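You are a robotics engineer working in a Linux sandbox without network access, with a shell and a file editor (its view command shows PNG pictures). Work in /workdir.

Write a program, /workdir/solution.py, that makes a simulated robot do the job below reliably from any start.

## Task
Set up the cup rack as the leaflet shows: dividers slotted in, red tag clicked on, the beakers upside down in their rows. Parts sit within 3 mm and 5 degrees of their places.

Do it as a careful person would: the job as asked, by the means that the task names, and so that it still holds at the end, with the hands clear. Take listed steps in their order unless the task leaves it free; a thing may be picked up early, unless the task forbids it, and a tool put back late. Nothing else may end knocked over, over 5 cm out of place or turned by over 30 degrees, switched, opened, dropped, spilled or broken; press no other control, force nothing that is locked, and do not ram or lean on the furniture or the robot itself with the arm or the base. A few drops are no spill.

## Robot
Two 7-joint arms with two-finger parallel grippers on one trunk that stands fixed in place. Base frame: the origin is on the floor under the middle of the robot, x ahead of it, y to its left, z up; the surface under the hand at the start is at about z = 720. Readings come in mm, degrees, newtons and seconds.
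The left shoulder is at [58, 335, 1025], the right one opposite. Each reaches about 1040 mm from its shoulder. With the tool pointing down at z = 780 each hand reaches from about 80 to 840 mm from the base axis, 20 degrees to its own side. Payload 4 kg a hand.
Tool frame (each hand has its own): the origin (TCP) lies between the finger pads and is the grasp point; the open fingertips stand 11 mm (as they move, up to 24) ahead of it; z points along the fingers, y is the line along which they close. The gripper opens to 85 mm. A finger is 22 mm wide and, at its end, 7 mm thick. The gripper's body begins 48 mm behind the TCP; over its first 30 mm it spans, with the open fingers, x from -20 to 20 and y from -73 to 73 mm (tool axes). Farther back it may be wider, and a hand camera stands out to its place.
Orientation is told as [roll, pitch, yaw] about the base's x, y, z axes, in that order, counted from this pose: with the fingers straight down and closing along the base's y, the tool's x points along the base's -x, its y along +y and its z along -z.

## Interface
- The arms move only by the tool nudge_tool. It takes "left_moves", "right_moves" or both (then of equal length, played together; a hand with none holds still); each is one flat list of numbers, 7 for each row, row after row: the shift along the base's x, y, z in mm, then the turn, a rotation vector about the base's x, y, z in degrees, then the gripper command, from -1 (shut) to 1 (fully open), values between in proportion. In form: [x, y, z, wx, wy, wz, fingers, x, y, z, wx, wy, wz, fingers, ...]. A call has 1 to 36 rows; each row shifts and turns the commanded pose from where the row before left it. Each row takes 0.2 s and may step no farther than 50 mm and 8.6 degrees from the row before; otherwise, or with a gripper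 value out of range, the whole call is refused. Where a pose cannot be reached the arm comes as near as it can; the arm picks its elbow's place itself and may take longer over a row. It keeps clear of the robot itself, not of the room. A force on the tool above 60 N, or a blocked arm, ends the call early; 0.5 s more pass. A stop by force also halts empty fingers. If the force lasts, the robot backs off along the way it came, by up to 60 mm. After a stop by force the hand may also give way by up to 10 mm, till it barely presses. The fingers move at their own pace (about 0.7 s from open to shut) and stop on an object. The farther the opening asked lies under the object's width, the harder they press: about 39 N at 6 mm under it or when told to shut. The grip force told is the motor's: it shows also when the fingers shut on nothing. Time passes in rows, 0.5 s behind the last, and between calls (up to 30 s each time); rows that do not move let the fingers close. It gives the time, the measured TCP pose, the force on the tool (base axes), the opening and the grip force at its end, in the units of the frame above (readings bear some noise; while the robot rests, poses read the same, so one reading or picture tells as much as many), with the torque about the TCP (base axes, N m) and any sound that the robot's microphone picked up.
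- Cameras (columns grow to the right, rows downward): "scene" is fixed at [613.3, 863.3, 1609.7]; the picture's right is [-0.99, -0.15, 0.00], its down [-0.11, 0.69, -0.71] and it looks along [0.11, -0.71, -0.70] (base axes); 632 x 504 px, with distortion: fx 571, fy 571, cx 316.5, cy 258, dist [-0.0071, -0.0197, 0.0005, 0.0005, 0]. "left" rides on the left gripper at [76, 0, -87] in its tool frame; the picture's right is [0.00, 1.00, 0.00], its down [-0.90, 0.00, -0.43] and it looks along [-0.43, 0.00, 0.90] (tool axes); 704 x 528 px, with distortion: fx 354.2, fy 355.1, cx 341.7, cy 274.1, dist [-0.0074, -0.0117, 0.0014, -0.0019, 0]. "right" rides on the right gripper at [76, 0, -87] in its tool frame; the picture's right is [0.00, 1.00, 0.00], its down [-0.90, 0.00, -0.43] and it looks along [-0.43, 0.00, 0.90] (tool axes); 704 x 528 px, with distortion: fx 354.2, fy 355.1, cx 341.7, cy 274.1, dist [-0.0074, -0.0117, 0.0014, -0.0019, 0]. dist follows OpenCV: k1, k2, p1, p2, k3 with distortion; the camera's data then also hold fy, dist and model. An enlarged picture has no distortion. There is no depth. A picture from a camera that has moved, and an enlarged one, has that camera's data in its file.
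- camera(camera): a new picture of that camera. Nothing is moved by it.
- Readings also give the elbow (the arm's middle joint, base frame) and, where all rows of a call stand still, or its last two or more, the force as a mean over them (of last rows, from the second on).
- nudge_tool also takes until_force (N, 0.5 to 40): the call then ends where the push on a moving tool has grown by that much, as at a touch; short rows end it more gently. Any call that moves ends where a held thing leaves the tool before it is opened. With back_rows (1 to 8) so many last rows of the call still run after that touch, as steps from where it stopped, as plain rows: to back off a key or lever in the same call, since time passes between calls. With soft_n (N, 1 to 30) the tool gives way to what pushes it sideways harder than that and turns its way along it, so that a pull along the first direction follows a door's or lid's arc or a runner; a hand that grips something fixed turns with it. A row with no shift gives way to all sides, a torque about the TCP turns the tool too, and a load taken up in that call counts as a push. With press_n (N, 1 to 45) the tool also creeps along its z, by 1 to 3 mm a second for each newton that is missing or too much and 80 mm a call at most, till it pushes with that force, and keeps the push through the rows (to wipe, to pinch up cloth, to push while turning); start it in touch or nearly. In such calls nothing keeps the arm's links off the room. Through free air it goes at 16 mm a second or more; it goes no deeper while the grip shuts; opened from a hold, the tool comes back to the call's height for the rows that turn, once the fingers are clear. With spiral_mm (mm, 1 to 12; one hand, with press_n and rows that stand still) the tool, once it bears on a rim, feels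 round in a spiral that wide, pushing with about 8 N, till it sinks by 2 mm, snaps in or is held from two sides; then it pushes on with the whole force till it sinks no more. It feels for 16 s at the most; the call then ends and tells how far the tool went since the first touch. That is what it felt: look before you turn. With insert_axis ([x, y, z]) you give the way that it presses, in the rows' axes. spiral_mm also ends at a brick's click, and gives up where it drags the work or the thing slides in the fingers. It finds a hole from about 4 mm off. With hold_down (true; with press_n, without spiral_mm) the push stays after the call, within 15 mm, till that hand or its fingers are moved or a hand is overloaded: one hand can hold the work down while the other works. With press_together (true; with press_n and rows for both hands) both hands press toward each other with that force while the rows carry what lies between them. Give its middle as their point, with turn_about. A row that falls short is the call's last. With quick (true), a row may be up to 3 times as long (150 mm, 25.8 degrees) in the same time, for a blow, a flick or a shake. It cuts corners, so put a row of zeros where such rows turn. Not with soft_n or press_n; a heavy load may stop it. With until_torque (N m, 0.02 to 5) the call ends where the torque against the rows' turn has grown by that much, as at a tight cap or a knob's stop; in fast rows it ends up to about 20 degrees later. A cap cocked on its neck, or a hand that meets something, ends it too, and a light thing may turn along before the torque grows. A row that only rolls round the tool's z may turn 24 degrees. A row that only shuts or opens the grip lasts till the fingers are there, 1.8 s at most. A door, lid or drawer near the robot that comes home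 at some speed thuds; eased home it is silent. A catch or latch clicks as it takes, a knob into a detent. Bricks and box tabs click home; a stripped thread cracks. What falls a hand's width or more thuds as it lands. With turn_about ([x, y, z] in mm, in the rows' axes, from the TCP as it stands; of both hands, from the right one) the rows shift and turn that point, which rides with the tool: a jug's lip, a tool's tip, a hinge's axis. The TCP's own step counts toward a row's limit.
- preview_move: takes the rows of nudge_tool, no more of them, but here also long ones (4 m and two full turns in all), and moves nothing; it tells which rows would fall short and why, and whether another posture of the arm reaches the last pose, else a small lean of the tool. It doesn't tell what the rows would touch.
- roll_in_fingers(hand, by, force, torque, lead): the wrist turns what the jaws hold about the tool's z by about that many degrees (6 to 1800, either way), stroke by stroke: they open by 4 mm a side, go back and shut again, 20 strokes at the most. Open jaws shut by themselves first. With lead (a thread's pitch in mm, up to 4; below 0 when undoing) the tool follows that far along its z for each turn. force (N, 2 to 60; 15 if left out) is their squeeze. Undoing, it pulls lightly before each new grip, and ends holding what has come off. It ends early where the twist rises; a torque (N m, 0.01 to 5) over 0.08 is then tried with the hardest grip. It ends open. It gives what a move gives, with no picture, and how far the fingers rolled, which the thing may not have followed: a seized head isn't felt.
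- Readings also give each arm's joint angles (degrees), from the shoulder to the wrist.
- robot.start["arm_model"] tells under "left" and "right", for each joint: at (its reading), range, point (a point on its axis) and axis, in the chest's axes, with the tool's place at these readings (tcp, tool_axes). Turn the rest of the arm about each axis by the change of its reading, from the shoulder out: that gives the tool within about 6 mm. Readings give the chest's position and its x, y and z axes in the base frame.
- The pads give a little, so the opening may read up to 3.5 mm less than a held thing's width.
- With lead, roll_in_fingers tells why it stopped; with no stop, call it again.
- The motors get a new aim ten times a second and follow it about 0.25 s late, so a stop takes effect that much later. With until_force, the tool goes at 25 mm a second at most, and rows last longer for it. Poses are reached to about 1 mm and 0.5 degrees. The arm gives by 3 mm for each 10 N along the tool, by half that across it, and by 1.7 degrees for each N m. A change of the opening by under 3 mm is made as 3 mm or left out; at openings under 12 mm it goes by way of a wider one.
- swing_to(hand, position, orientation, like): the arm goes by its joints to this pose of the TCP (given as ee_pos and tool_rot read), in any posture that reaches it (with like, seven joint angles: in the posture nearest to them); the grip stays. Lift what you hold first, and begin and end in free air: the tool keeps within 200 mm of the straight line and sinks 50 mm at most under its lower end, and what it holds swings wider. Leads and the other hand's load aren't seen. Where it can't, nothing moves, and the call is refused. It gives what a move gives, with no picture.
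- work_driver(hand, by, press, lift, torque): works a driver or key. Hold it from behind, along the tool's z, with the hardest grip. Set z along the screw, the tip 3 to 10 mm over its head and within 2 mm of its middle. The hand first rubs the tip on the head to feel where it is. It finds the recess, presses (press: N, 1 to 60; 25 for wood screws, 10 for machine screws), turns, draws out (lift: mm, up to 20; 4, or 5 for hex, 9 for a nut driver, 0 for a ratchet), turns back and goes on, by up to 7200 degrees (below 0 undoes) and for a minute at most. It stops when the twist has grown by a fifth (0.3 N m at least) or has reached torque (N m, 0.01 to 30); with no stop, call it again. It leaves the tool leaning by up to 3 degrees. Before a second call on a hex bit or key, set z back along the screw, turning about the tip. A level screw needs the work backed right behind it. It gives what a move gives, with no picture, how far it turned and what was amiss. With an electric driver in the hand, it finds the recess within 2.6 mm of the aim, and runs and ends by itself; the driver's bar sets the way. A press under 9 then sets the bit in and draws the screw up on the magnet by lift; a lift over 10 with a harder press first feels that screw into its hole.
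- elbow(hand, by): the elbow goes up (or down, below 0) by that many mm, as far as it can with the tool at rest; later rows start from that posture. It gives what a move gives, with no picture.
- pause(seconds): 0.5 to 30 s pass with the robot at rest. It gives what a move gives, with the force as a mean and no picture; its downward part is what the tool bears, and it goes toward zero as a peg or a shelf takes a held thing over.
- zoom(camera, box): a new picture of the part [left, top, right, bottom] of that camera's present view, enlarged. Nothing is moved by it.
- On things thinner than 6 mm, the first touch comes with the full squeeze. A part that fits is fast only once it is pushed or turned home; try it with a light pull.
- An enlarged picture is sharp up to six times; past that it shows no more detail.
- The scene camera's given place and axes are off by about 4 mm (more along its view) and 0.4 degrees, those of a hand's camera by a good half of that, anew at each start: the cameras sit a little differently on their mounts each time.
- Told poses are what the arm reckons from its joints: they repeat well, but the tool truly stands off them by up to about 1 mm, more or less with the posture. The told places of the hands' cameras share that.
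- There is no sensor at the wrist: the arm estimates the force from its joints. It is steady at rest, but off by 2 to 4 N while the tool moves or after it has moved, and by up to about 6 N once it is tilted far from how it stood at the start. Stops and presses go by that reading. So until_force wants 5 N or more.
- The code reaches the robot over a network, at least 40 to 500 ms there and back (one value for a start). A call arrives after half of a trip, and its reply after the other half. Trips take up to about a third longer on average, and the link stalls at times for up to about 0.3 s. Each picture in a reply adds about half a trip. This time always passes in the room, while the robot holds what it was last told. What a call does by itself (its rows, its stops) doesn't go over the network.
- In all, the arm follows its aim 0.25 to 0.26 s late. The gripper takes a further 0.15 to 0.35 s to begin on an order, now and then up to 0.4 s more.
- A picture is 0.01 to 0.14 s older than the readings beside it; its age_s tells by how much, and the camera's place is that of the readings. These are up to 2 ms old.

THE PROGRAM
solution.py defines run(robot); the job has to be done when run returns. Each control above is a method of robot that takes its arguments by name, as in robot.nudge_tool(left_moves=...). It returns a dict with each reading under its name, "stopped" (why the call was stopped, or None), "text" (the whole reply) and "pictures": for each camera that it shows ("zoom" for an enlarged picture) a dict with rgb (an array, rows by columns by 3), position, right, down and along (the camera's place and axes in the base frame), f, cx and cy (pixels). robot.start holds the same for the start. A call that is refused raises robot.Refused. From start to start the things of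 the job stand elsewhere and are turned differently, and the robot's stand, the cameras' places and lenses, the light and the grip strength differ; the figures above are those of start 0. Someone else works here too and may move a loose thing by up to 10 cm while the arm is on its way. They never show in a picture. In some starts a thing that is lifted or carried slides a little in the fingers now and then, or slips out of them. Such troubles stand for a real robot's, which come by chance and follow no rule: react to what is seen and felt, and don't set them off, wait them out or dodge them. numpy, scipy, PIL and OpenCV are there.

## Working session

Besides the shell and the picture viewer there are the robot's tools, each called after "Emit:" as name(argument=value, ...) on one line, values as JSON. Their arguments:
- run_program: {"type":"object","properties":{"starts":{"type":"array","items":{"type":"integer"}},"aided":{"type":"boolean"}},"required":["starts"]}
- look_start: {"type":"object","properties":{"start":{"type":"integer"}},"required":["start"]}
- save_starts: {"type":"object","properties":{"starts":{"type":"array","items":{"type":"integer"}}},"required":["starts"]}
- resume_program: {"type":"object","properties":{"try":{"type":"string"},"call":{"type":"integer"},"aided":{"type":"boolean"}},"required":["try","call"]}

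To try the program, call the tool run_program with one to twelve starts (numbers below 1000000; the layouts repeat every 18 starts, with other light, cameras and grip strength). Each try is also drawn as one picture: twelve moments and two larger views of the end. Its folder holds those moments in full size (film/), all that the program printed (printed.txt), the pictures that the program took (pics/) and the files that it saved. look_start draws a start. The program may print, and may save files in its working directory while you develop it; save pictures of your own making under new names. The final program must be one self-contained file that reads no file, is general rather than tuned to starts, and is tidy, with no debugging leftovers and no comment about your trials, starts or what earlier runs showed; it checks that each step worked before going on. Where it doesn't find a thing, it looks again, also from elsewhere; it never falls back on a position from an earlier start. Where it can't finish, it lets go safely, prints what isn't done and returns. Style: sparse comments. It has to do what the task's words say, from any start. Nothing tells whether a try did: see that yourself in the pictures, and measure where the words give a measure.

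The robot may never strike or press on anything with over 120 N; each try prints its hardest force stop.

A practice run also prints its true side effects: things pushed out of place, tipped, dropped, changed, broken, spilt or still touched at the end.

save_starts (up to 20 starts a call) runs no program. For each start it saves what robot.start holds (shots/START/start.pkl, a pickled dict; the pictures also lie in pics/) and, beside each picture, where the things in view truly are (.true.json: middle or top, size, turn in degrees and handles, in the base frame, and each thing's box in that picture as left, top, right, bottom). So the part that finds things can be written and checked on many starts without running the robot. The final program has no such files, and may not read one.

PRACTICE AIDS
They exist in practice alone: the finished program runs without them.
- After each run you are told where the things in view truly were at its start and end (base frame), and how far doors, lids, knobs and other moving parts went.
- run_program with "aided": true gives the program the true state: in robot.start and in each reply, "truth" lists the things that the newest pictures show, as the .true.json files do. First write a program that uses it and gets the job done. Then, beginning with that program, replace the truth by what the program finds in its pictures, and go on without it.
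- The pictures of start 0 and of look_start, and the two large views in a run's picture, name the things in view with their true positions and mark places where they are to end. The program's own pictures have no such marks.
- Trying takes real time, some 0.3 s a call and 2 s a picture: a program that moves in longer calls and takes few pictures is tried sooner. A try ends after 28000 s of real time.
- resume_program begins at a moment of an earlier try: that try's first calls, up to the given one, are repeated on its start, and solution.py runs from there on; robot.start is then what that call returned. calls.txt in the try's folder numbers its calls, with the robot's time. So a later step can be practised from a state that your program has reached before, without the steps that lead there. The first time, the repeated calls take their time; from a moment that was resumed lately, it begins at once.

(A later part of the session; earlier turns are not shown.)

```bash
cd /workdir && ls && ls dev dev/src && wc -l dev/src/* && ls runs | tail -20
```

```text
dev
pics
runs
shots
solution.py
start0
dev:
a.png
acc.py
arr.sh
b.png
base.py
bias.py
build.py
cut.sh
e1.py
e2.py
e3.py
e4.py
ed.py
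ins.py
lib.py
mont.py
mv.py
rect.py
rep.py
rep2.py
s1000.pkl
seq.py
sim.py
slides.py
slips.py
solution_final_033.py
solution_final_035.py
solution_final_046.py
solution_final_052.py
src
src_019
src_020
src_024
src_025
src_028
src_029
src_033
src_035
src_045
src_047
src_050
src_052
t1.py
t_alias.py
t_drift.py
t_ik.py
t_pad.py
t_tag.py
x_all.py
x_dbg.py
x_div.py
x_drop.py
x_survey.py
x_tag.py
x_tag2.py

dev/src:
a_geom.py
b_model.py
c_view.py
d_find.py
e_plan.py
f_body.py
g_survey.py
h_grasp.py
i_job.py
   137 dev/src/a_geom.py
   277 dev/src/b_model.py
   186 dev/src/c_view.py
   386 dev/src/d_find.py
   222 dev/src/e_plan.py
   160 dev/src/f_body.py
   210 dev/src/g_survey.py
   315 dev/src/h_grasp.py
   594 dev/src/i_job.py
  2487 total
052_start1001
052_start1002
052_start1003
052_start1004
053_start1000
054_start1000
055_start1000
056_start1000
057_start417
057_start418
057_start419
057_start420
057_start422
057_start423
057_start424
057_start425
057_start426
057_start427
057_start428
057_start429
```

```bash
cd /workdir && cat dev/src/h_grasp.py
```

```text
# ---------------------------------------------------------------- grips

# Room left under a carried part for sliding and swinging in the fingers.
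SAG = 17.0


@dataclass(eq=False)
class Hold:
    """The tool's pose in a part's frame, the part's width there, and how much wider the fingers come."""
    pose: np.ndarray
    width: float
    cost: float
    spare: float = 11.0

    @property
    def opening(self):
        return max(20.0, self.width + self.spare)

    @property
    def squeeze(self):
        return max(0.0, self.width - 10)


def pinch(tip, towards, tilt, width):
    """The tool's pose with the middle of its fingertips at `tip` when it is open by this width."""
    return tool_pose(tip, towards, tilt) @ frame(-fingertip(width) * Z)


def holds(kind):
    """The holds with which a part can be put into its seat."""
    if kind in ROWS:
        # The fingertips stay above the dividers, or above the rack's rim.
        choices = grid(range(0, 360, 15), (12, 22, 32), (29, 25.5))
        choices[:, 2] -= 11 * np.sin(np.radians(choices[:, 1]))
        return [Hold(pinch((37 - depth) * Z, towards, tilt, 47.5), 47.5, tilt / 30 + (27 - depth) / 2.5) for towards, tilt, depth in choices]
    if kind in DIVIDERS:
        choices = grid((1, -1), (15, 25, 35, 45, 53), (0, PITCH / 2, PITCH) if kind == "long" else (0, PITCH), (22, 14, 9))
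        # The fingertips stay above the clips on the tray.
        choices[:, 3] = np.minimum(choices[:, 3], 25 - 11 * np.sin(np.radians(choices[:, 1])))
        return [Hold(pinch((-end * offset, 0, 21 - depth), 90 - 90 * end, tilt, 3), 3, tilt / 25 + offset ** 2 / 2000 + (22 - depth) / 5)
                for end, tilt, offset, depth in choices]
    found = []
    for side, tilt in grid((1, -1), (28, 35, 42, 50)):
        tip = (0, 11 * np.cos(np.radians(tilt)) - 7, 11 * np.sin(np.radians(tilt)) - 4.5)
        found.append(Hold(frame(turn=-90 * X) @ pinch(tip, 90 * side, side * tilt, 30), 30, abs(tilt - 42) / 10, 9))
    return found


def passing_holds(kind):
    """Holds for a hand that only keeps a part while the other takes it anew, the most useful sort first."""
    if kind in DIVIDERS:
        return [[replace(hold, pose=FLIP @ hold.pose) for hold in holds(kind)], holds(kind)]

    def sides(*levels):
        return [Hold(frame(level * Z, towards * Z) @ frame(turn=90 * Y) @ pinch(-12 * Z, 0, 0, 52), 52 - 2 * TAPER * level, 0.0)
                for level, towards in grid(levels, range(0, 360, 15))]

    # The hands can't well point straight at each other.
    bottoms = [Hold(pinch(17 * Z, towards, 32, 47.5), 47.5, 0.0) for towards in range(0, 360, 15)]
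    mouths = [Hold(FLIP @ pinch(20 * Z, towards, 32, 56), 56, 0.0) for towards in range(0, 360, 15)]
    return [mouths, sides(-12, -2), bottoms, sides(19)]


def tightness(pose, opening, solids):
    gap = hand_gap(pose, opening, solids)
    return np.inf if gap < 1.2 else 4 / gap


def alone(pose, hold, neighbours):
    """Whether the fingers shut without catching a neighbour."""
    return all(hand_gap(pose, width, neighbours) > 0.8 for width in (hold.width, (hold.width + hold.opening) / 2))


def backed(tool, by):
    """The tool drawn back along its pads, as nearly upwards as they allow."""
    _, y, z = tool[:3, :3].T
    return frame(by * unit(Z - y[2] * y - abs(y[2]) * z)) @ tool


def closings(part):
    """Lines in a part's frame along which fingers that come from above can close on it."""
    up = part.pose[2, :3]
    if part.kind in ROWS and abs(up[2]) > 0.87:
        lines = list(ring(12)[:6])
    elif part.kind in ROWS:
        lines = [apply(frame(turn=roll * Z), unit(np.cross(Z, up))) for roll in (0, -18, 18, -35, 35)]
    elif part.kind in DIVIDERS:
        level = unit(np.cross(X, up))
        lines = [Y, Z] + [level] * bool(0.8 < abs(level[2]) < 0.995)
    else:
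        lines = [X, Y, Z]
    return [line for line in lines if abs(line @ up) < 0.85]


def any_holds(part, solids, neighbours, depths=(3, 6, 10, 14, 20), tilts=range(-45, 46, 15)):
    """Holds for a part that lies anyhow: the best place for each direction of the tool and depth of its grip."""
    body, up, solids = part.solid(np.eye(4)), part.pose[2, :3], solids + [part.solid()]
    skin, middle = body.skin(2), -12 * Z * (part.kind in ROWS)
    for line in closings(part):
        flanks = [skin[body.distance(skin + 3 * k * line) > 2.9] for k in (-1, 1)]
        for y, tilt in itertools.product((line, -line), tilts):
            z, axes = unit(up @ y * y - up), frame(middle)
            axes[:3, :3] = np.c_[np.cross(y, z), y, z] @ frame(turn=tilt * Y)[:3, :3]
            sides = [local(axes, flank) for flank in flanks]
            span = np.vstack(sides)[:, 0]
            for depth in depths:
                options = []
                for slide in np.linspace(span.min() + 4, span.max() - 4, 7):
                    pads = [side[abs(side[:, 0] - slide) < 9] for side in sides]
                    if not all(map(len, pads)):
                        continue
                    tip = max(pad[:, 2].min() for pad in pads) + depth
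                    held = np.vstack([pad[pad[:, 2] < tip] for pad in pads])
                    width = np.ptp(held[:, 1])
                    pose = axes @ frame((slide, held[:, 1].min() + width / 2, tip - fingertip(width)))
                    cost = abs(tilt) / 25 + 2 * abs(line @ up) * (part.kind in ROWS) + 6 / depth
                    cost += (held.mean(0)[[0, 2]] ** 2).sum() / (6 * part.half.max() + 200)
                    for hold in (Hold(pose, width, cost, 13), Hold(pose, width, cost + 0.5, 6)):
                        tool = part.pose @ pose
                        tight = tightness(tool, hold.opening, solids)
                        if tight < np.inf and tightness(backed(tool, 20), hold.opening, solids) < np.inf and alone(tool, hold, neighbours):
                            options.append((hold.cost + tight, hold))
                            break
                if options:
                    yield min(options, key=lambda option: option[0])[1]


def swivelled(divider, tool):
    """A divider's pose once it has turned between the fingers till its faces lie on the pads."""
    y = tool[:3, 1] * np.copysign(1, tool[:3, 1] @ divider.pose[:3, 1])
    z = unit(np.cross(divider.pose[:3, 0], y))
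    pose = frame(divider.place + (tool[:3, 3] - divider.place) @ y * y)
    pose[:3, :3] = np.c_[np.cross(y, z), y, z]
    return raised(pose, divider.outskirts()[:, 2].min() - divider.outskirts(pose)[:, 2].min())


def alike(kind):
    """Turns after which a part looks the same."""
    return [frame(turn=angle * Z) for angle in range(0, 360, 15 if kind in ROWS else 180)]


def between(a, b, share=0.5, long_way=False):
    shift, turn = step_between(a, b)
    if long_way:
        turn = turn - 360 * unit(turn)
    return placed_at(frame(turn=share * turn) @ a, a[:3, 3] + share * shift)


def overhang(part, hold):
    """How far the part may hang below the fingers."""
    return np.linalg.norm(corners(part.kind) - hold.pose[:3, 3], axis=1).max() - 20 if part.stray else 2 * part.half[2]


def aloft(arm, part, pose, hold):
    """The tool's pose when it holds the part high enough over `pose` to cross the rack's rim."""
    tool = raised(pose @ hold.pose, TABLE + RACK_RIM + SAG + 6 - (pose[2, 3] - part.half[2]))
    return clear_of(arm, tool, 0) if part.kind == "tag" else tool


def delivery(arm, part, goal, hold):
    """The tool's poses well over the goal and at it."""
    return [raised(aloft(arm, part, goal, hold), 25), goal @ hold.pose]


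def almost_there(part, goal):
    return part.kind in ROWS and not part.stray and np.linalg.norm(part.place - goal[:3, 3]) < 8


def doorway(world, part, goal):
    """Where a beaker crosses the rack's wall, so that it goes on over the empty cells of its row."""
    (x, _, _), (_, y, _) = local(world.rack, [part.place, goal[:3, 3]])
    return apply(world.rack, (np.clip(x, -RACK_HALF[0], RACK_HALF[0]), y, 0))


def hold_costs(world, part):
    """A function that tells what it costs an arm to have the part at a pose in a hold."""
    solids, known = world.solids(part), {}

    def cost_at(arm, pose, hold):
        tool = pose @ hold.pose
        facing = unit(tool[:2, 0]) @ unit(tool[:2, 3] - arm.shoulder[:2]) if part.kind in ROWS and pose[2, 2] > 0.99 else 1.0
        if facing < 0.6 or not in_reach(arm, [tool, raised(tool, 50)]):
            return np.inf
        key = tool.round(2).tobytes()
        if key not in known:
            known[key] = tightness(tool, hold.opening, solids) if not part.stray or alone(tool, hold, world.parts(part)) else np.inf
        return known[key] + 3 * (1 - facing)

    return cost_at


def transfers(world, arms, part, goals, choices):
    """Ways that bring the part to one of the goals: over it, at it, aloft, halfway, over the goal, at the goal."""
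    cost_at, ways, spans = hold_costs(world, part), [], [np.linalg.norm(part.place - arm.shoulder) for arm in arms]
    for (arm, span), hold in itertools.product(zip(arms, spans), choices):
        grasp = part.pose @ hold.pose
        cost = hold.cost + cost_at(arm, part.pose, hold) + (span - min(spans)) / 60
        cost += 3 * sum(np.dot(apart(grasp, failed), (1, 0.5)) < 9 for failed in world.tried)
        for extra, goal in goals if cost < np.inf else []:
            total = cost + extra + cost_at(arm, goal, hold)
            if total == np.inf:
                continue
            up, over = aloft(arm, part, part.pose, hold), aloft(arm, part, goal, hold)
            if part.stray:
                up, halfway = (clear_of(arm, pose @ hold.pose, overhang(part, hold)) for pose in (part.pose, goal))
                routes = [(up, halfway, up if goal is part.pose else over)]
            elif almost_there(part, goal):
                routes = [(raised(grasp, 7), raised(grasp, 7), raised(goal @ hold.pose, 7))]
            else:
                aside = (doorway(world, part, goal) - (part.place + goal[:3, 3]) / 2) * [1, 1, 0] * (part.kind in ROWS)
                halfways = [frame(aside) @ between(up, over, long_way=long) for long in (False, True)[:1 + (apart(up, over)[1] > 120)]]
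                routes = [(up, lifted(halfway) if part.kind == "tag" else halfway, over) for halfway in halfways]
            start = clear_of(arm, backed(grasp, 40), 0)
            ways += [Way(arm, [start, grasp, *route, goal @ hold.pose], total, (part, goal, hold)) for route in routes]
    return ways


def sweep(points, poses):
    """Where points of the tool's frame pass on straight runs between the poses."""
    return np.vstack([apply(between(a, b, t), points) for a, b in zip(poses, poses[1:]) for t in np.linspace(0, 1, 20)])


def held_skin(part, hold):
    return apply(inverse(hold.pose), part.solid(np.eye(4)).skin(7))


def headroom(world, part, hold, poses):
    """How much higher than these poses the part has to be carried to pass everything."""
    solids = world.solids(part)
    swept = np.vstack([sweep(held_skin(part, hold), poses) - SAG * Z, sweep(hand_skin(round(hold.width))[::5], poses)])
    swept = swept[swept[:, 2] < HIGH]
    return next((rise for rise in (0, 10, 20) if not len(swept) or clearance(swept + rise * Z, solids).min() > 5.5), 30)


def takings(world, giver, taker, part, goals):
    """Holds with their costs, the most useful sort first: those with which the taker can put the part in."""
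    cost_at, choices = hold_costs(world, replace(part, stray=False)), holds(part.kind)
    options, best = [], {}
    for hold in choices:
        paths = [(hold.cost + cost_at(taker, goal, hold), hold, delivery(taker, part, goal, hold)) for goal in goals]
        options += sorted((p for p in paths if p[0] < np.inf and in_reach(taker, p[2])), key=lambda p: p[0])[:2]
    for (cost, hold, _), effort in zip(options, ease(world, taker, giver, [p[2] for p in options]) if options else []):
        best[hold] = min(cost + effort, best.get(hold, np.inf))
    yield [(cost, hold) for hold, cost in best.items() if cost < np.inf]
    for sort in passing_holds(part.kind):
        yield [(hold.cost, hold) for hold in sort]


def meeting(world, giver, taker, part, hold, goals, rng):
    """The pose in the air at which a part is best handed over, the taker's hold, and the pose from which it looks."""
    giving = hand_solids(hold.pose, hold.opening)
    places = [between(world.rack, frame((450, 0, TABLE)), share)[:3, 3] for share in (0.25, 0.6, 1.0)]
    # A hand's camera would see a divider edge on if it came straight.
    asides = [frame(turn=angle * X) @ frame(-130 * Z) for angle in ((-30, 30) if part.kind in DIVIDERS else [0])]
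    for choices in takings(world, giver, taker, part, goals):
        options = []
        for cost, taking in choices:
            hand = apply(taking.pose, hand_skin(round(taking.opening + 12)))
            if clearance(np.vstack([hand, hand - 30 * taking.pose[:3, 2]])[::3], giving).min() < 9:
                continue
            cost += max(0.0, np.degrees(np.arccos(np.clip(taking.pose[:3, 2] @ hold.pose[:3, 2], -1, 1))) - 130) / 3
            across = unit(taking.pose[:3, 2] - hold.pose[:3, 2])
            ahead = unit(taking.pose[:3, 2] + hold.pose[:3, 2] + 0.05 * np.cross(across, hold.pose[:3, 0] + hold.pose[:3, 1]))
            for place, pitch, yaw in itertools.product(places, range(0, 91, 30), (-30, 0, 30)):
                wanted = frame(turn=(yaw + heading(place)) * Z) @ frame(turn=-pitch * Y)
                pose = frame(place)
                pose[:3, :3] = Rotation.align_vectors([wanted[:3, 1] * np.sign(giver.shoulder[1]), -wanted[:3, 2]], [across, ahead])[0].as_matrix()
                pose = lifted(pose @ hold.pose, giver.hanging) @ inverse(hold.pose)
                for aside in asides:
                    path = [pose @ taking.pose @ aside, pose @ taking.pose]
                    if in_reach(giver, [pose @ hold.pose]) and in_reach(taker, path):
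                        options.append((cost + abs(pitch - 30) / 60 + abs(yaw) / 60, pose, taking, path))
        options = sorted(options, key=lambda option: option[0] + 2.5 * rng.random())[:250]
        if options:
            costs, poses, _, paths = zip(*options)
            retreats = [[pose @ hold.pose, pose @ hold.pose @ frame(-110 * Z)] for pose in poses]
            costs = costs + ease(world, giver, taker, retreats) + ease(world, taker, giver, paths)
            if costs.min() < np.inf:
                _, pose, taking, path = options[costs.argmin()]
                return pose, taking, path[0]
    raise Trouble("it can't be handed over")


def slides(world, part):
    """For each direction, the shift along the ground after which a part can well be gripped."""
    solids, core = world.solids(part), replace(part.solid(), half=np.maximum(part.half - 4, 0.01)).skin(5)
    room = min(clearance(core, solids).min(), 1) - 1.2
    for way in ring(8) @ frame(turn=heading(part.pose[:3, part.half.argmax()]) * Z)[:3, :3].T:
        shifts = []
        for far in range(20, 181, 20):
            moved = replace(part, pose=frame(far * way) @ part.pose)
            swept = np.vstack([core + (far - back) * way for back in range(0, 20, 4)])
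            if len(shifts) == 2 or world.afield(moved.place) > max(35, world.afield(part.place)) or clearance(swept, solids).min() < room:
                break
            if any(tightness(moved.pose @ h.pose, h.opening + 8, solids) < 2.5 for h in any_holds(moved, solids, world.parts(part), (3, 10), [0])):
                shifts.append(far * way)
        yield from shifts[-1:]


def drags(world, arms, part):
    """Ways that draw a part into the open by its top, with the fingers shut."""
    solids, skin, ways = world.solids(part), part.solid().skin(4), []
    for shift in slides(world, part):
        # Drawn towards the robot it stays clear of what stands behind.
        effort = (1.5 * np.linalg.norm(shift) + shift @ unit(part.place * [1, 1, 0])) / 40
        for ahead, towards, tilt in itertools.product((0, 0.4), range(0, 360, 45), (0, 20)):
            spot = part.place + ahead * np.ptp(skin @ unit(shift)) / 2 * unit(shift)
            near = skin[np.linalg.norm((skin - spot)[:, :2], axis=1) < 10]
            touch = pinch((*spot[:2], near[:, 2].max(initial=TABLE) + 11 * np.sin(np.radians(tilt))), towards, tilt, 0)
            cost = max(tightness(frame(share * shift) @ touch, 0, solids) for share in (0, 0.5, 1)) + tilt / 20 - ahead
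            if len(near) and cost < np.inf:
                ways += [Way(arm, [clear_of(arm, raised(touch, 40), 0), touch, frame(shift) @ touch], cost + effort) for arm in arms]
    return ways
```

```bash
cd /workdir && cat dev/src/i_job.py
```

```text
# ---------------------------------------------------------------- handling parts

# Expected errors along and about a part's own axes: as it is held, and as it sits in the rack.
HELD = {**dict.fromkeys(DIVIDERS, (6, 0.7, 6, 0.2, 5, 0.3)), **dict.fromkeys(ROWS, (4, 4, 2, 0, 0, 0)), "tag": (1, 3, 3, 8, 0.5, 0.5)}
SEATED = {**dict.fromkeys(DIVIDERS, (0.2, 0.5, 4, 0.5, 2, 0.2)), **dict.fromkeys(ROWS, (4, 4, 0.5, 0, 0, 0)), "tag": (2, 2, 3, 2, 2, 2)}
DOWN = [0.0, 0.0, -1.0]


@dataclass(eq=False)
class Load:
    """A part in the fingers; unless it was a stray, with its former pose and the tool's poses from there."""
    arm: Arm
    part: Part
    hold: Hold
    origin: np.ndarray = None
    path: list = None

    @property
    def held(self):
        return self.arm.width > self.arm.opening + 1.5

    @property
    def pose(self):
        return self.arm.pose @ inverse(self.hold.pose)


class Hands(Survey):
    """Takes, carries and lets go of parts."""

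    def __init__(self, robot):
        super().__init__(robot)
        self.load, self.misses, self.rng = None, 0, np.random.default_rng(0)

    def grip(self, arm, part, hold):
        """Goes the last bit to the part and closes on it."""
        grasp = frame(arm.lag()) @ part.pose @ hold.pose @ frame(1.2 * part.stray * Z)
        self.reach(arm, [grasp], SLOW, until_force=8)
        self.move(arm, [grasp], opening=hold.squeeze)
        if part.kind in DIVIDERS and arm.width < hold.width - 4:
            # Pressed at its edges, a leaning divider swivels till the pads have its faces.
            self.move(arm, [arm.aim], opening=0)
            part.pose, hold = swivelled(part, arm.pose), replace(hold, width=2 * part.half[1])
        self.misses += 1
        if not -min(6, 0.6 * hold.width) < arm.width - hold.width < min(2.5 + 3 * part.stray, 0.75 * hold.width):
            raise Trouble("the fingers did not close on it")
        self.misses = 0
        self.load = Load(arm, part, replace(hold, pose=inverse(part.pose) @ arm.pose, width=arm.width))
        arm.hanging = overhang(part, hold)

    def take(self, ways):
        """Picks a part up and brings it over its goal; gives that goal, or None if no way is open."""
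        way = ways and self.approach(ways, ways[0].about[2].opening)
        if not way:
            return None
        world, arm, (part, goal, hold) = self.world, way.arm, way.about
        if part.stray or clearance(sweep(held_skin(part, hold), way.poses[1:]), self.other(arm).solids()).min() < 60:
            self.rest(self.other(arm), way.beads)
        freedom = (4, 4, 2, 0, 0, 0) if part.kind in ROWS and not part.stray else STANDING
        view, screens = self.view(arm), world.solids(part)[1:]
        pose, share = fit_part([view], part, freedom, (6, 4, 2), screens, level=True)
        log("take", part.kind, arm.side, f"cost {way.cost:.1f}", show(part.pose), "->", show(pose), f"share {share:.2f}", "hold", show(hold.pose), hold.width)  #DBG
        self.mark(part.kind, part.place)
        if share > 0.55:
            part.pose = pose
        elif not (part.stray and coloured(view, part, screens)):
            world.loose.remove(part)
            self.stands = [spot for spot in self.stands if not close_to(spot, [part.place], 10)]
            raise Trouble("it is not where it was taken to be")
        grasp = part.pose @ hold.pose
        world.tried.append(grasp)
        self.reach(arm, [backed(grasp, 30)], opening=hold.opening)
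        self.grip(arm, part, hold)
        rise = 0 if almost_there(part, goal) else headroom(world, part, hold, way.poses[2:5])
        path = [raised(pose, rise) for pose in way.poses[2:5]]
        path[0] = frame((grasp - way.poses[1])[:3, 3] * [1, 1, 0]) @ path[0]
        world.loose.remove(part)
        if not part.stray:
            self.load.origin, self.load.path = part.pose, path
            if part.kind in DIVIDERS and not self.in_rack(part.place):
                world.clips += clip_solids(part.pose)
        log("  gripped at", self.clock)  #DBG
        self.reach(arm, [raised(grasp, min(50 if part.stray else 15, path[0][2, 3] - grasp[2, 3]))], SLOW, until_force=25)
        world.tried.pop()
        self.reach(arm, path[:1], LADEN)
        self.reach(arm, path[1:], LADEN)
        return goal

    def take_anyhow(self, part, goals):
        """Takes a part with whatever hold there is."""
        choices = list(any_holds(part, self.world.solids(part), self.world.parts(part)))
        return self.take(transfers(self.world, self.arms, part, goals, choices))

    def drag(self, part):
        """Draws a part into the open."""
        way = self.approach(drags(self.world, self.arms, part), 0)
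        if way is None:
            raise Trouble("no arm can get at it")
        arm, (_, touch, end) = way.arm, way.poses
        log("drag", show(touch), (end - touch)[:3, 3])  #DBG
        self.reach(arm, [raised(touch, 15)])
        self.move(arm, [raised(touch, -5)], SLOW, until_force=5)
        self.move(arm, [frame((end - touch)[:3, 3]) @ arm.aim], SLOW, press_n=7, insert_axis=DOWN)
        self.reach(arm, [raised(arm.aim, 40)], LADEN)
        self.mark(part.kind, part.place + (end - touch)[:3, 3])

    def hand_over(self, goals):
        """Passes the load to the other hand, unless it turns out to be upside down."""
        load, part = self.load, self.load.part
        giver, taker = load.arm, self.other(load.arm)
        self.rest(taker)
        pose, hold, lookout = meeting(self.world, giver, taker, part, load.hold, goals, self.rng)
        log("hand over", show(pose), show(hold.pose))  #DBG
        for arm, tool in ((giver, pose @ load.hold.pose), (taker, lookout)):
            way = plan(self.world, [Way(arm, [tool])], self.arms, firm=True, swings=False)
            if way is None:
                raise Trouble("the hands can't meet")
            self.enter(way, FULL_OPENING if arm is taker else None)
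        try:
            views = [self.view(giver), self.view(taker)]
            part.pose, share = fit_from_afar(lambda at: fit_part(views, replace(part, pose=at), part.freedom(5), (8, 5, 3), slack=2),
                                             load.pose, part.freedom(12), 0.8)
            log("  in the air", show(inverse(load.pose) @ part.pose), share)  #DBG
            if share < 0.35:
                raise Trouble("it is not in the fingers as it should be")
            load.hold.pose = inverse(part.pose) @ giver.pose
            if part.kind in DIVIDERS and upside_down(views, part, []):
                load.hold.pose = FLIP @ load.hold.pose
                return
            part.pose, _ = fit_part(views[1:], part, (2, 2, 2, 0, 0, 0), (4, 3))
            self.reach(taker, [part.pose @ hold.pose @ frame(-55 * Z)], LADEN, hold.opening + 12, until_force=8)
            self.grip(taker, part, hold)
        finally:
            idle = self.other(self.load.arm)
            idle.hanging = 0.0
            self.move(idle, [idle.aim], opening=min(max(idle.width + 20, 30), FULL_OPENING))
            self.reach(idle, [idle.aim @ frame(-60 * Z)], (10, 2))
            self.move(idle, [idle.aim @ frame(-50 * Z)])
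            self.rest(idle)

    def carry(self, goals, regrip):
        """Brings the load over one of the goals, from hand to hand as far as need be; gives that goal."""
        self.load.part.stray, self.load.path = True, None
        self.load.arm.hanging = overhang(self.load.part, self.load.hold)
        unable = []
        for attempt in range(6):
            try:
                if self.other(self.load.arm) in unable:
                    # That hand only holds it this time, so that the other gets its turn.
                    unable.clear()
                    self.hand_over([])
                elif regrip or attempt:
                    self.hand_over(goals)
            except Trouble as trouble:
                log("  hand over failed:", trouble)  #DBG
                if not self.load.held:
                    raise trouble
            arm, part, hold = self.load.arm, self.load.part, self.load.hold
            cost_at = hold_costs(self.world, part)
            ways = [Way(arm, delivery(arm, part, goal, hold), cost_at(arm, raised(goal, 2), hold), goal) for goal in goals]
            way = self.approach([way for way in ways if way.cost < np.inf])
            if way:
                return way.about
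            if (regrip or attempt) and (goals[0] @ hold.pose)[2, 2] < -0.5:
                unable.append(arm)
        raise Trouble("no arm can bring it there")

    def lower(self, target, by, force, via=()):
        """Lowers the held part towards a height over its target; gives the height at which it ends."""
        arm = self.load.arm
        last = via[-1] if via else arm.aim
        self.move(arm, [*via, raised(last, target[2, 3] + by - last[2, 3])], SLOW, until_force=force)
        if not self.load.held:
            raise Trouble("it left the fingers")
        return arm.pose[2, 3] - target[2, 3]

    def feel_in(self, target):
        """Feels for the slot under the part; gives the height at which it ends, infinite if it slid off to the side."""
        arm = self.load.arm
        self.move(arm, [arm.aim], press_n=12, spiral_mm=3, insert_axis=DOWN)
        miss = arm.pose[:3, 3] - target[:3, 3]
        return miss[2] if np.linalg.norm(miss[:2]) < 5 else np.inf

    def release(self):
        arm, opening = self.load.arm, self.load.hold.opening
        push = arm.pose[2, 3] - arm.aim[2, 3]
        if push > 3:
            self.move(arm, [raised(arm.aim, push - 1.5)], SLOW)
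        self.move(arm, [arm.aim], opening=opening)
        self.load, arm.hanging = None, 0.0
        self.reach(arm, [backed(arm.aim, 30)], (10, 2))
        self.reach(arm, [clear_of(arm, raised(arm.aim, 10), 0)])

    def set_down(self, goal):
        """Lets the held part go on the table or a tray."""
        arm, kind = self.load.arm, self.load.part.kind
        target = goal @ self.load.hold.pose
        self.reach(arm, [raised(target, arm.aim[2, 3] - target[2, 3]), raised(target, 25)], LADEN, until_force=10)
        if self.lower(target, -2, 7) > 8 and kind in DIVIDERS:
            self.feel_in(target)
        self.mark(kind, goal[:3, 3])
        self.release()

    def put_back(self):
        """Returns the load the way it came; a stray, or what can't be returned, is laid aside."""
        load, arm = self.load, self.load.arm
        path, load.path = load.path, None
        if load.held:
            self.rest(self.other(arm))
        if load.held and path:
            passed = np.argmin([np.dot(apart(arm.aim, pose), (1, 3)) for pose in path])
            back = [raised(arm.aim, max(0, path[passed][2, 3] - arm.aim[2, 3])), *path[passed::-1]]
            if load.part.kind in DIVIDERS:
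                # An end may hang low, since it can swing in the fingers.
                back = [clear_of(arm, pose, arm.hanging + 15) for pose in back] + back[-1:]
            self.reach(arm, back, LADEN)
            return self.set_down(load.origin)
        if load.held:
            self.lay_aside()
        self.mark(load.part.kind, load.pose[:3, 3] * [1, 1, 0] + (TABLE + 15) * Z)
        self.release()

    def lay_aside(self):
        """Lowers the load onto a tray, or a divider into the rack, where there is most room."""
        load, arm, world = self.load, self.load.arm, self.world
        arm.hanging = overhang(replace(load.part, stray=True), load.hold)
        spots = [store + [x, y, 0] for store in self.stores.values() for x, y in grid((-50, 0, 50), (-60, 0, 60))]
        spots += [world.rack[:3, 3] + 50 * Z] * (load.part.kind in DIVIDERS)
        ways = [Way(arm, [lifted(tool_pose(spot, heading(spot - arm.shoulder), 10), arm.hanging)], 300 / max(clearance(spot, world.parts()), 10))
                for spot in spots]
        try:
            self.approach(ways)
        finally:
            if load.held:
                self.move(arm, [raised(arm.aim, TABLE - load.part.outskirts(load.pose)[:, 2].min())], SLOW, until_force=6)

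    def clear_hands(self):
        """Puts back what is still held, and lifts the open hands."""
        if self.load:
            self.put_back()
        for arm in self.arms:
            arm.hanging = 0.0
            if lifted(arm.aim)[2, 3] > arm.aim[2, 3] + 1:
                self.move(arm, [arm.aim], opening=min(max(arm.opening, arm.width + 10), FULL_OPENING))
                self.reach(arm, [backed(arm.aim, 20), clear_of(arm, backed(arm.aim, 25), 0)], LADEN)


# ---------------------------------------------------------------- the job

class Job(Hands):
    def refit_rack(self, view, screens=(), landmarks=()):
        """The rack as this view shows it; its mesh may mislead a single fit, so each wall and divider has a say."""
        screens, rack = self.world.parts() + list(screens), self.world.rack
        landmarks = [edges.only(view.shows(apply(rack, edges.points + 3 * Z), screens)) for edges in landmarks]
        level = frame((*rack[:2, 3], TABLE), heading(rack[:3, 0]) * Z)
        dividers = [seat for seat in self.world.seats if seat.filled and seat.kind in DIVIDERS]
        fits, witnesses = [], [(0.2, outline(view, seat.kind, level @ seat.pose), seat.pose) for seat in dividers]
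        witnesses += [(0.1, edges, np.eye(4)) for edges in RIM_SIDES]
        for shifts, lifts in ((range(-6, 7, 3), [0]), (range(-16, 17, 4), [0]), (range(-8, 9, 4), (-7, 7))):
            poses, shares = zip(*(fit_rack(view, level @ frame(shift), screens, landmarks) for shift in grid(shifts, shifts, lifts)))
            merits = np.array([share - 0.005 * apart(pose, level)[0] for pose, share in zip(poses, shares)])
            for weight, edges, inside in witnesses:
                edges = edges.only(view.shows(apply(level @ inside, edges.points), screens, 0))
                if len(edges.points) > 20:
                    merits += weight * contrast(view, edges, [pose @ inside for pose in poses])
            fits.append(max(zip(merits, shares, poses), key=lambda f: f[0]))
            _, share, pose = max(fits, key=lambda f: f[0])
            if share > 0.65:
                break
        log("  rack", show(pose), f"share {share:.2f}")  #DBG
        return pose if share > 0.5 else None

    def side_view(self, arm, points, across):
        """Brings the other hand's camera to where it sees the points, roughly along `across`."""
        other, target = self.other(arm), points.mean(0)
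        screens = arm.solids() + self.world.solids()

        def drawback(eye):
            sight = unit(target - eye)
            return 10 * hidden(eye, points, screens, 2).mean() + 6 * (1 - abs(sight @ across)) + np.linalg.norm(target - eye) / 200

        ways = []
        for azimuth, slant, distance in itertools.product(range(0, 360, 15), (30, 45, 58, 70), (260, 350, 450, 600)):
            eye = target - distance * tool_pose(target, azimuth, slant)[:3, 2]
            poses = [aimed(eye, target, azimuth + turn) for turn in (-22, 0, 22)]
            poses = [p for p in poses if in_reach(other, [p]) and lifted(p)[2, 3] == p[2, 3]]
< truncated lines 288-293 >
...se, CAMERA)) < way.cost):
            self.enter(way, FULL_OPENING)

    def rack_views(self, arm, part, both):
        """Views of a part near the rack, which is measured anew: the hand's own, and with `both` the other's."""
        world, views = self.world, [self.view(arm)]
        rack = self.refit_rack(views[0], [part.solid()], world.landmarks())
        if rack is None:
            raise Trouble("the rack is no longer where it was")
        world.rack = rack
        if both:
            points = part.outskirts()
            view = self.view(self.other(arm), np.vstack([points + 25 * Z, points - 50 * Z]))
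            seen = self.refit_rack(view, [part.solid()], world.landmarks()) if view.shows(points).mean() > 0.25 else None
            if seen is not None:
                view.shift(rack @ inverse(seen))
                views.append(view)
        return views

    def sight_held(self, wary):
        """Measures how the part sits in the fingers, if `wary` a beaker's lean too; tells whether it is upright."""
        load, arm, part = self.load, self.load.arm, self.load.part
        part.pose, freedom, both = load.pose, np.array(HELD[part.kind]), wary or part.kind not in ROWS
        if both:
            self.side_view(arm, part.outskirts(), arm.pose[:3, 1])
        views = self.rack_views(arm, part, both)
        if wary and part.kind in ROWS and load.held:
            pose, share = fit_lean(views, part, arm.pose[:3, 1])
            if share > 0.5 and pose[2, 2] < np.cos(np.radians(3.5)):
                load.hold.pose = inverse(pose) @ arm.pose
                return False
            views = views[:1]
        pose, share = fit_from_afar(lambda at: fit_part(views, replace(part, pose=at), freedom, (8, 5, 3, 1.5)), part.pose, 2 * freedom, 0.65)
        if part.kind not in ROWS and len(views) == 1:
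            # One view tells little about the distance.
            sight = unit(part.place - views[0].eye)
            pose = frame((part.place - pose[:3, 3]) @ sight * sight) @ pose
        log("  held", show(inverse(part.pose) @ pose), f"share {share:.2f} views {len(views)}")  #DBG
        if share < 0.45 or not load.held:
            raise Trouble("it is not in the fingers as it should be")
        part.pose, load.hold.pose = pose, inverse(pose) @ arm.pose
        if part.kind in DIVIDERS and upside_down(views, part, arm.solids()):
            load.hold.pose = FLIP @ load.hold.pose
            return False
        return True

    def press_home(self):
        """Pushes the tag harder and harder, giving way to the side, till it is heard to snap."""
        arm = self.load.arm
        start, idle = arm.aim, arm.force
        for _ in range(10):
            push = arm.force - idle
            reply = self.move(arm, [frame((*0.15 * push[:2], -3)) @ arm.aim], (1.5, 2))
            snapped = any(word in heard(reply) for word in ("snap", "click"))
            if snapped or reply["stopped"] or arm.force[2] - idle[2] > 50:
                break
        self.move(arm, [placed_at(start, arm.pose[:3, 3])], SLOW)
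        return snapped

    def hover(self, pose):
        """Lines the tool up over the pose, and only then goes down to it."""
        arm = self.load.arm
        self.reach(arm, [raised(pose, max(0.0, arm.aim[2, 3] - pose[2, 3])), pose], LADEN)

    def feel_on(self, target, height, least):
        """Feels for the slot, twice at most, while the part rests higher than `least`."""
        for _ in range(2):
            height = self.feel_in(target) if least < height < np.inf else height
        log("  height", height)  #DBG
        return height

    def insert_divider(self, goal):
        """One end goes in first and is drawn to its wall, so that the other can't catch on the rim."""
        arm, hold, half = self.load.arm, self.load.hold.pose, self.load.part.half
        far, rim, target = np.sign(hold[0, 0]), RACK_RIM - RACK_FLOOR, goal @ hold

        def tool(shift, over_rim, dip):
            edge = frame((far * shift, 0, rim + over_rim - half[2]), -far * np.degrees(dip / half[0]) * Y)
            return goal @ edge @ frame(half[2] * Z) @ hold

        over = tool(1.5, 14, 7)
        self.hover(over)
        trim = self.settle(arm, over)
        # Once level, it goes to and fro, so that neither end rubs on the way down.
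        steps = [(1.5, 0, 7), (-3, 0, 7), (-2, -8, 0), (0.7, -8, 0), (0.7, -9, 0), (-1, -10, 0)]
        height = self.lower(target, -2, 8, [trim @ tool(*step) for step in steps])
        return self.feel_on(target, height, rim - 8) <= rim - 8 and self.lower(target, -8, 18) < 7

    def insert_tag(self, goal):
        arm, target = self.load.arm, goal @ self.load.hold.pose
        over = raised(target, min(arm.aim[2, 3] - target[2, 3], 25))
        self.hover(over)
        self.settle(arm, over)
        return self.feel_on(target, self.lower(target, -2, 8), 8) <= 8 and self.press_home()

    def insert_beaker(self, goal):
        arm = self.load.arm
        target = frame(-arm.drift) @ goal @ self.load.hold.pose
        height = arm.aim[2, 3] - target[2, 3]
        self.hover(raised(target, min(height, 52)))
        if height > 10 and self.lower(target, 6, 8) > 15:
            return False
        self.settle(arm, target)
        return self.lower(target, -3, 7) < 15

    def goals(self, seat):
        return [self.world.rack @ seat.pose @ turn for turn in alike(seat.kind)]

    def ways_to(self, seat, parts):
        goals = [(0.0, goal) for goal in self.goals(seat)]
        return [way for part in parts for way in transfers(self.world, self.arms, part, goals, holds(seat.kind))]

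    def effort(self, seat, tag):
        way = None if tag.stray else plan(self.world, self.ways_to(seat, [tag]), self.arms)
        return way.cost if way else np.inf

    def ready_tag(self, seat):
        """Finds the tag, and lays it otherwise if it can't well be brought onto the tongue as it lies."""
        world = self.world
        for tries_left in (3, 2, 1, 0):
            world.loose = [p for p in world.loose if p.kind != "tag"]
            tag = self.find("tag")
            if tag is None:
                raise Absence("it was not found")
            effort = self.effort(seat, tag)
            log("effort", effort)  #DBG
            if effort < 10 or not tries_left:
                return
            world.loose.remove(tag)
            spots = [np.array([x, y, TABLE + 6]) for x, y, _ in apply(world.rack, grid((-90, -20, 25), [-150], [0]))]
            spots = [tag.place] * (not tag.stray) + [p for p in spots if clearance(p + 10 * Z, world.solids()[1:]) > 12]
            poses = [frame(spot, (heading(world.rack[:3, 0]) + turn) * Z) @ frame(turn=90 * X) for spot in spots for turn in range(0, 360, 30)]
            efforts = [self.effort(seat, Part("tag", pose)) for pose in poses]
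            world.loose.append(tag)
            log("efforts", np.reshape(efforts, (-1, 12)))  #DBG
            goals = [(efforts[k], poses[k] @ turn) for k in np.argsort(efforts)[:10] if efforts[k] < effort - 2 for turn in alike("tag")]
            if not goals:
                return
            goal = self.take_anyhow(tag, goals)
            self.drag(tag) if goal is None else self.set_down(goal)

    def free(self, part):
        """Makes room round a part that can't be gripped."""
        standing = [p for p in self.loose(ROWS) if not p.stray and close_to(p.place, [part.place], 100)]
        if part.kind in ROWS and standing:
            nearest = min(standing, key=lambda p: np.linalg.norm(p.place - part.place))
            self.fill(next(s for s in self.world.seats if s.kind == nearest.kind and not s.filled), [nearest])
        else:
            self.drag(part)

    def candidates(self, seat):
        """The parts that may go into the seat; those that are in the way or astray come first."""
        if seat.kind == "tag":
            self.ready_tag(seat)
        parts = sorted(self.loose([seat.kind]), key=lambda p: np.linalg.norm(local(self.world.rack @ seat.pose, p.place)))
        if not parts:
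            raise Absence("it was not found")
        return [p for p in parts if self.in_rack(p.place)][:1] or [p for p in parts if p.stray] or parts

    def fetch(self, seat, parts):
        """Brings one of the parts over the seat; gives the pose that it is to have there."""
        goal = self.take(self.ways_to(seat, parts))
        if goal is not None:
            return goal
        if seat.kind == "tag":
            raise Trouble("no arm can bring it there")
        parts[0].stray = True
        if self.misses > 2 or all(self.take_anyhow(part, [(0.0, part.pose)]) is None for part in parts if part.stray):
            self.misses = 0
            self.free(parts[0])
            raise Trouble("it had to be freed first")
        return self.carry(self.goals(seat), regrip=True)

    def fill(self, seat, parts):
        world = self.world
        inside = inverse(world.rack) @ self.fetch(seat, parts)
        wary = self.load.part.stray
        insert = self.insert_beaker if seat.kind in ROWS else self.insert_divider if seat.kind in DIVIDERS else self.insert_tag
        for _ in range(4):
            arm, part, over = self.load.arm, self.load.part, self.load.arm.aim
            part.stray, arm.hanging = False, 2 * part.half[2]
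            upright = self.sight_held(wary)
            target = world.rack @ inside @ self.load.hold.pose
            if not upright or seat.kind in DIVIDERS and not in_reach(arm, [raised(target, over[2, 3] - target[2, 3])], 4):
                inside = inverse(world.rack) @ self.carry(self.goals(seat), regrip=False)
            elif insert(world.rack @ inside):
                break
            else:
                self.reach(arm, [raised(arm.aim, over[2, 3] - arm.aim[2, 3])], (10, 2))
                wary = True
        else:
            raise Trouble("it does not go in")
        self.release()
        self.mark(seat.kind, apply(world.rack, inside[:3, 3]))
        views = self.rack_views(arm, Part(seat.kind, world.rack @ inside), seat.kind not in ROWS)
        if not self.confirm(seat, views):
            raise Trouble("it is not to be seen in its place")
        if seat.kind in ROWS:
            # A hand misses in much the same way each time.
            arm.drift += 0.3 * np.clip(world.rack[:3, :3] @ (seat.seen - seat.pose[:3, 3]), -2, 2) * [1, 1, 0]

    def confirm(self, seat, views):
        """Tells whether the views show the seat's part there; a beaker that stands too far off is loose again."""
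        part = Part(seat.kind, self.world.rack @ seat.pose)
        seat.filled = False
        pose, share = fit_part(views, part, SEATED[seat.kind], (6, 4, 2), [] if seat.kind in ROWS else self.world.solids())
        log("seated", seat.name, show(inverse(part.pose) @ pose), f"share {share:.2f}")  #DBG
        there = share > 0.5 and (part.outskirts(pose) - part.outskirts())[:, 2].max() < 6
        seat.seen = local(self.world.rack, pose[:3, 3]) if there and seat.kind in ROWS else None
        if seat.seen is not None and not close_to(pose[:3, 3], [part.place], seat.play):
            self.world.loose.append(Part(seat.kind, pose))
            seat.play = min(seat.play + 0.15, 2.6)
        else:
            seat.filled = there
        return there

    def survey_rack(self):
        """A view of the rack from above, in which it is measured anew."""
        view = self.look_down(self.world.rack[:3, 3] + 50 * Z)
        rack = view and self.refit_rack(view)
        if rack is None:
            return self.locate_rack(self.world.rack[:3, 3])
        self.world.rack = rack
        self.note_patches(view)
        return view

    def recover(self, seat):
        """Frees the hands and takes stock of the rack and of the parts that are due."""
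        self.clear_hands()
        self.world.loose = [p for p in self.world.loose if not self.in_rack(p.place) and p.kind != "tag"]
        view = self.survey_rack()
        if seat.kind == "tag":
            return
        kinds = ROWS if seat.kind in ROWS else DIVIDERS
        self.note(self.look_down(self.stores[kinds]), kinds)
        self.note(view, kinds)
        for kind in sorted(kinds, key=lambda k: k != seat.kind):
            while self.missing([kind]) > 0 and self.find(kind):
                pass

    def complete(self, seat):
        """Fills the seat, taking stock anew after whatever goes wrong."""
        troubled, patience = False, 14
        patience = globals().get("PATIENCE", patience)  #DBG
        troubled = not seat.filled and globals().pop("RECOVER", False)  #DBG
        while patience > 0 and not seat.filled:
            try:
                if troubled:
                    self.recover(seat)
                self.fill(seat, self.candidates(seat))
                troubled, patience = False, patience - 1
            except Exception as trouble:
                print(f"{seat.name}: {trouble}")
                if not isinstance(trouble, Trouble): import traceback; log(traceback.format_exc()); print("Traceback")  #DBG
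                log(f"TROUBLE {seat.name}: {trouble}")  #DBG
                checkpoint(self, "trouble")  #DBG
                troubled, patience = True, patience - getattr(trouble, "weight", 1)
        if not seat.filled:
            raise Trouble(f"the {seat.name} could not be put in")

    def assemble(self):
        """Fills the seats in their order, and in the end sets right the beakers that were nudged."""
        for seat in self.world.seats:
            if not seat.filled: checkpoint(self)  #DBG
            self.complete(seat)
            if globals().get("UNTIL") == seat.name: return  #DBG
        checkpoint(self)  #DBG
        for _ in range(3):
            view = self.survey_rack()
            beakers = [s for s in self.world.seats if s.filled and s.kind in ROWS]
            for seat in beakers:
                if view.shows(apply(self.world.rack @ seat.pose, ring_edges(seat.kind).points)).mean() > 0.5:
                    self.confirm(seat, [view])
            if all(seat.filled for seat in beakers):
                return
            for seat in beakers:
                self.complete(seat)

    def withdraw(self):
        self.clear_hands()
        for arm in self.arms:
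            self.rest(arm)


def run(robot):
    job = Job(robot)  #FINAL
    job = begin(robot)  #DBG
    try:
        if job.world.rack is None:  #DBG
            job.take_stock()  #DBG
        job.take_stock()  #FINAL
        job.assemble()
        audit(job)  #DBG
    except Exception as trouble:
        print(f"stopped: {trouble}")
        import traceback; log(traceback.format_exc()); print("Traceback")  #DBG
    try:
        job.withdraw()
    except Trouble as trouble:
        print(f"the hands may not be clear: {trouble}")
    undone = [seat.name for seat in job.world.seats if not seat.filled]
    print("not done: " + ", ".join(undone) if undone else "the rack is set up")
```

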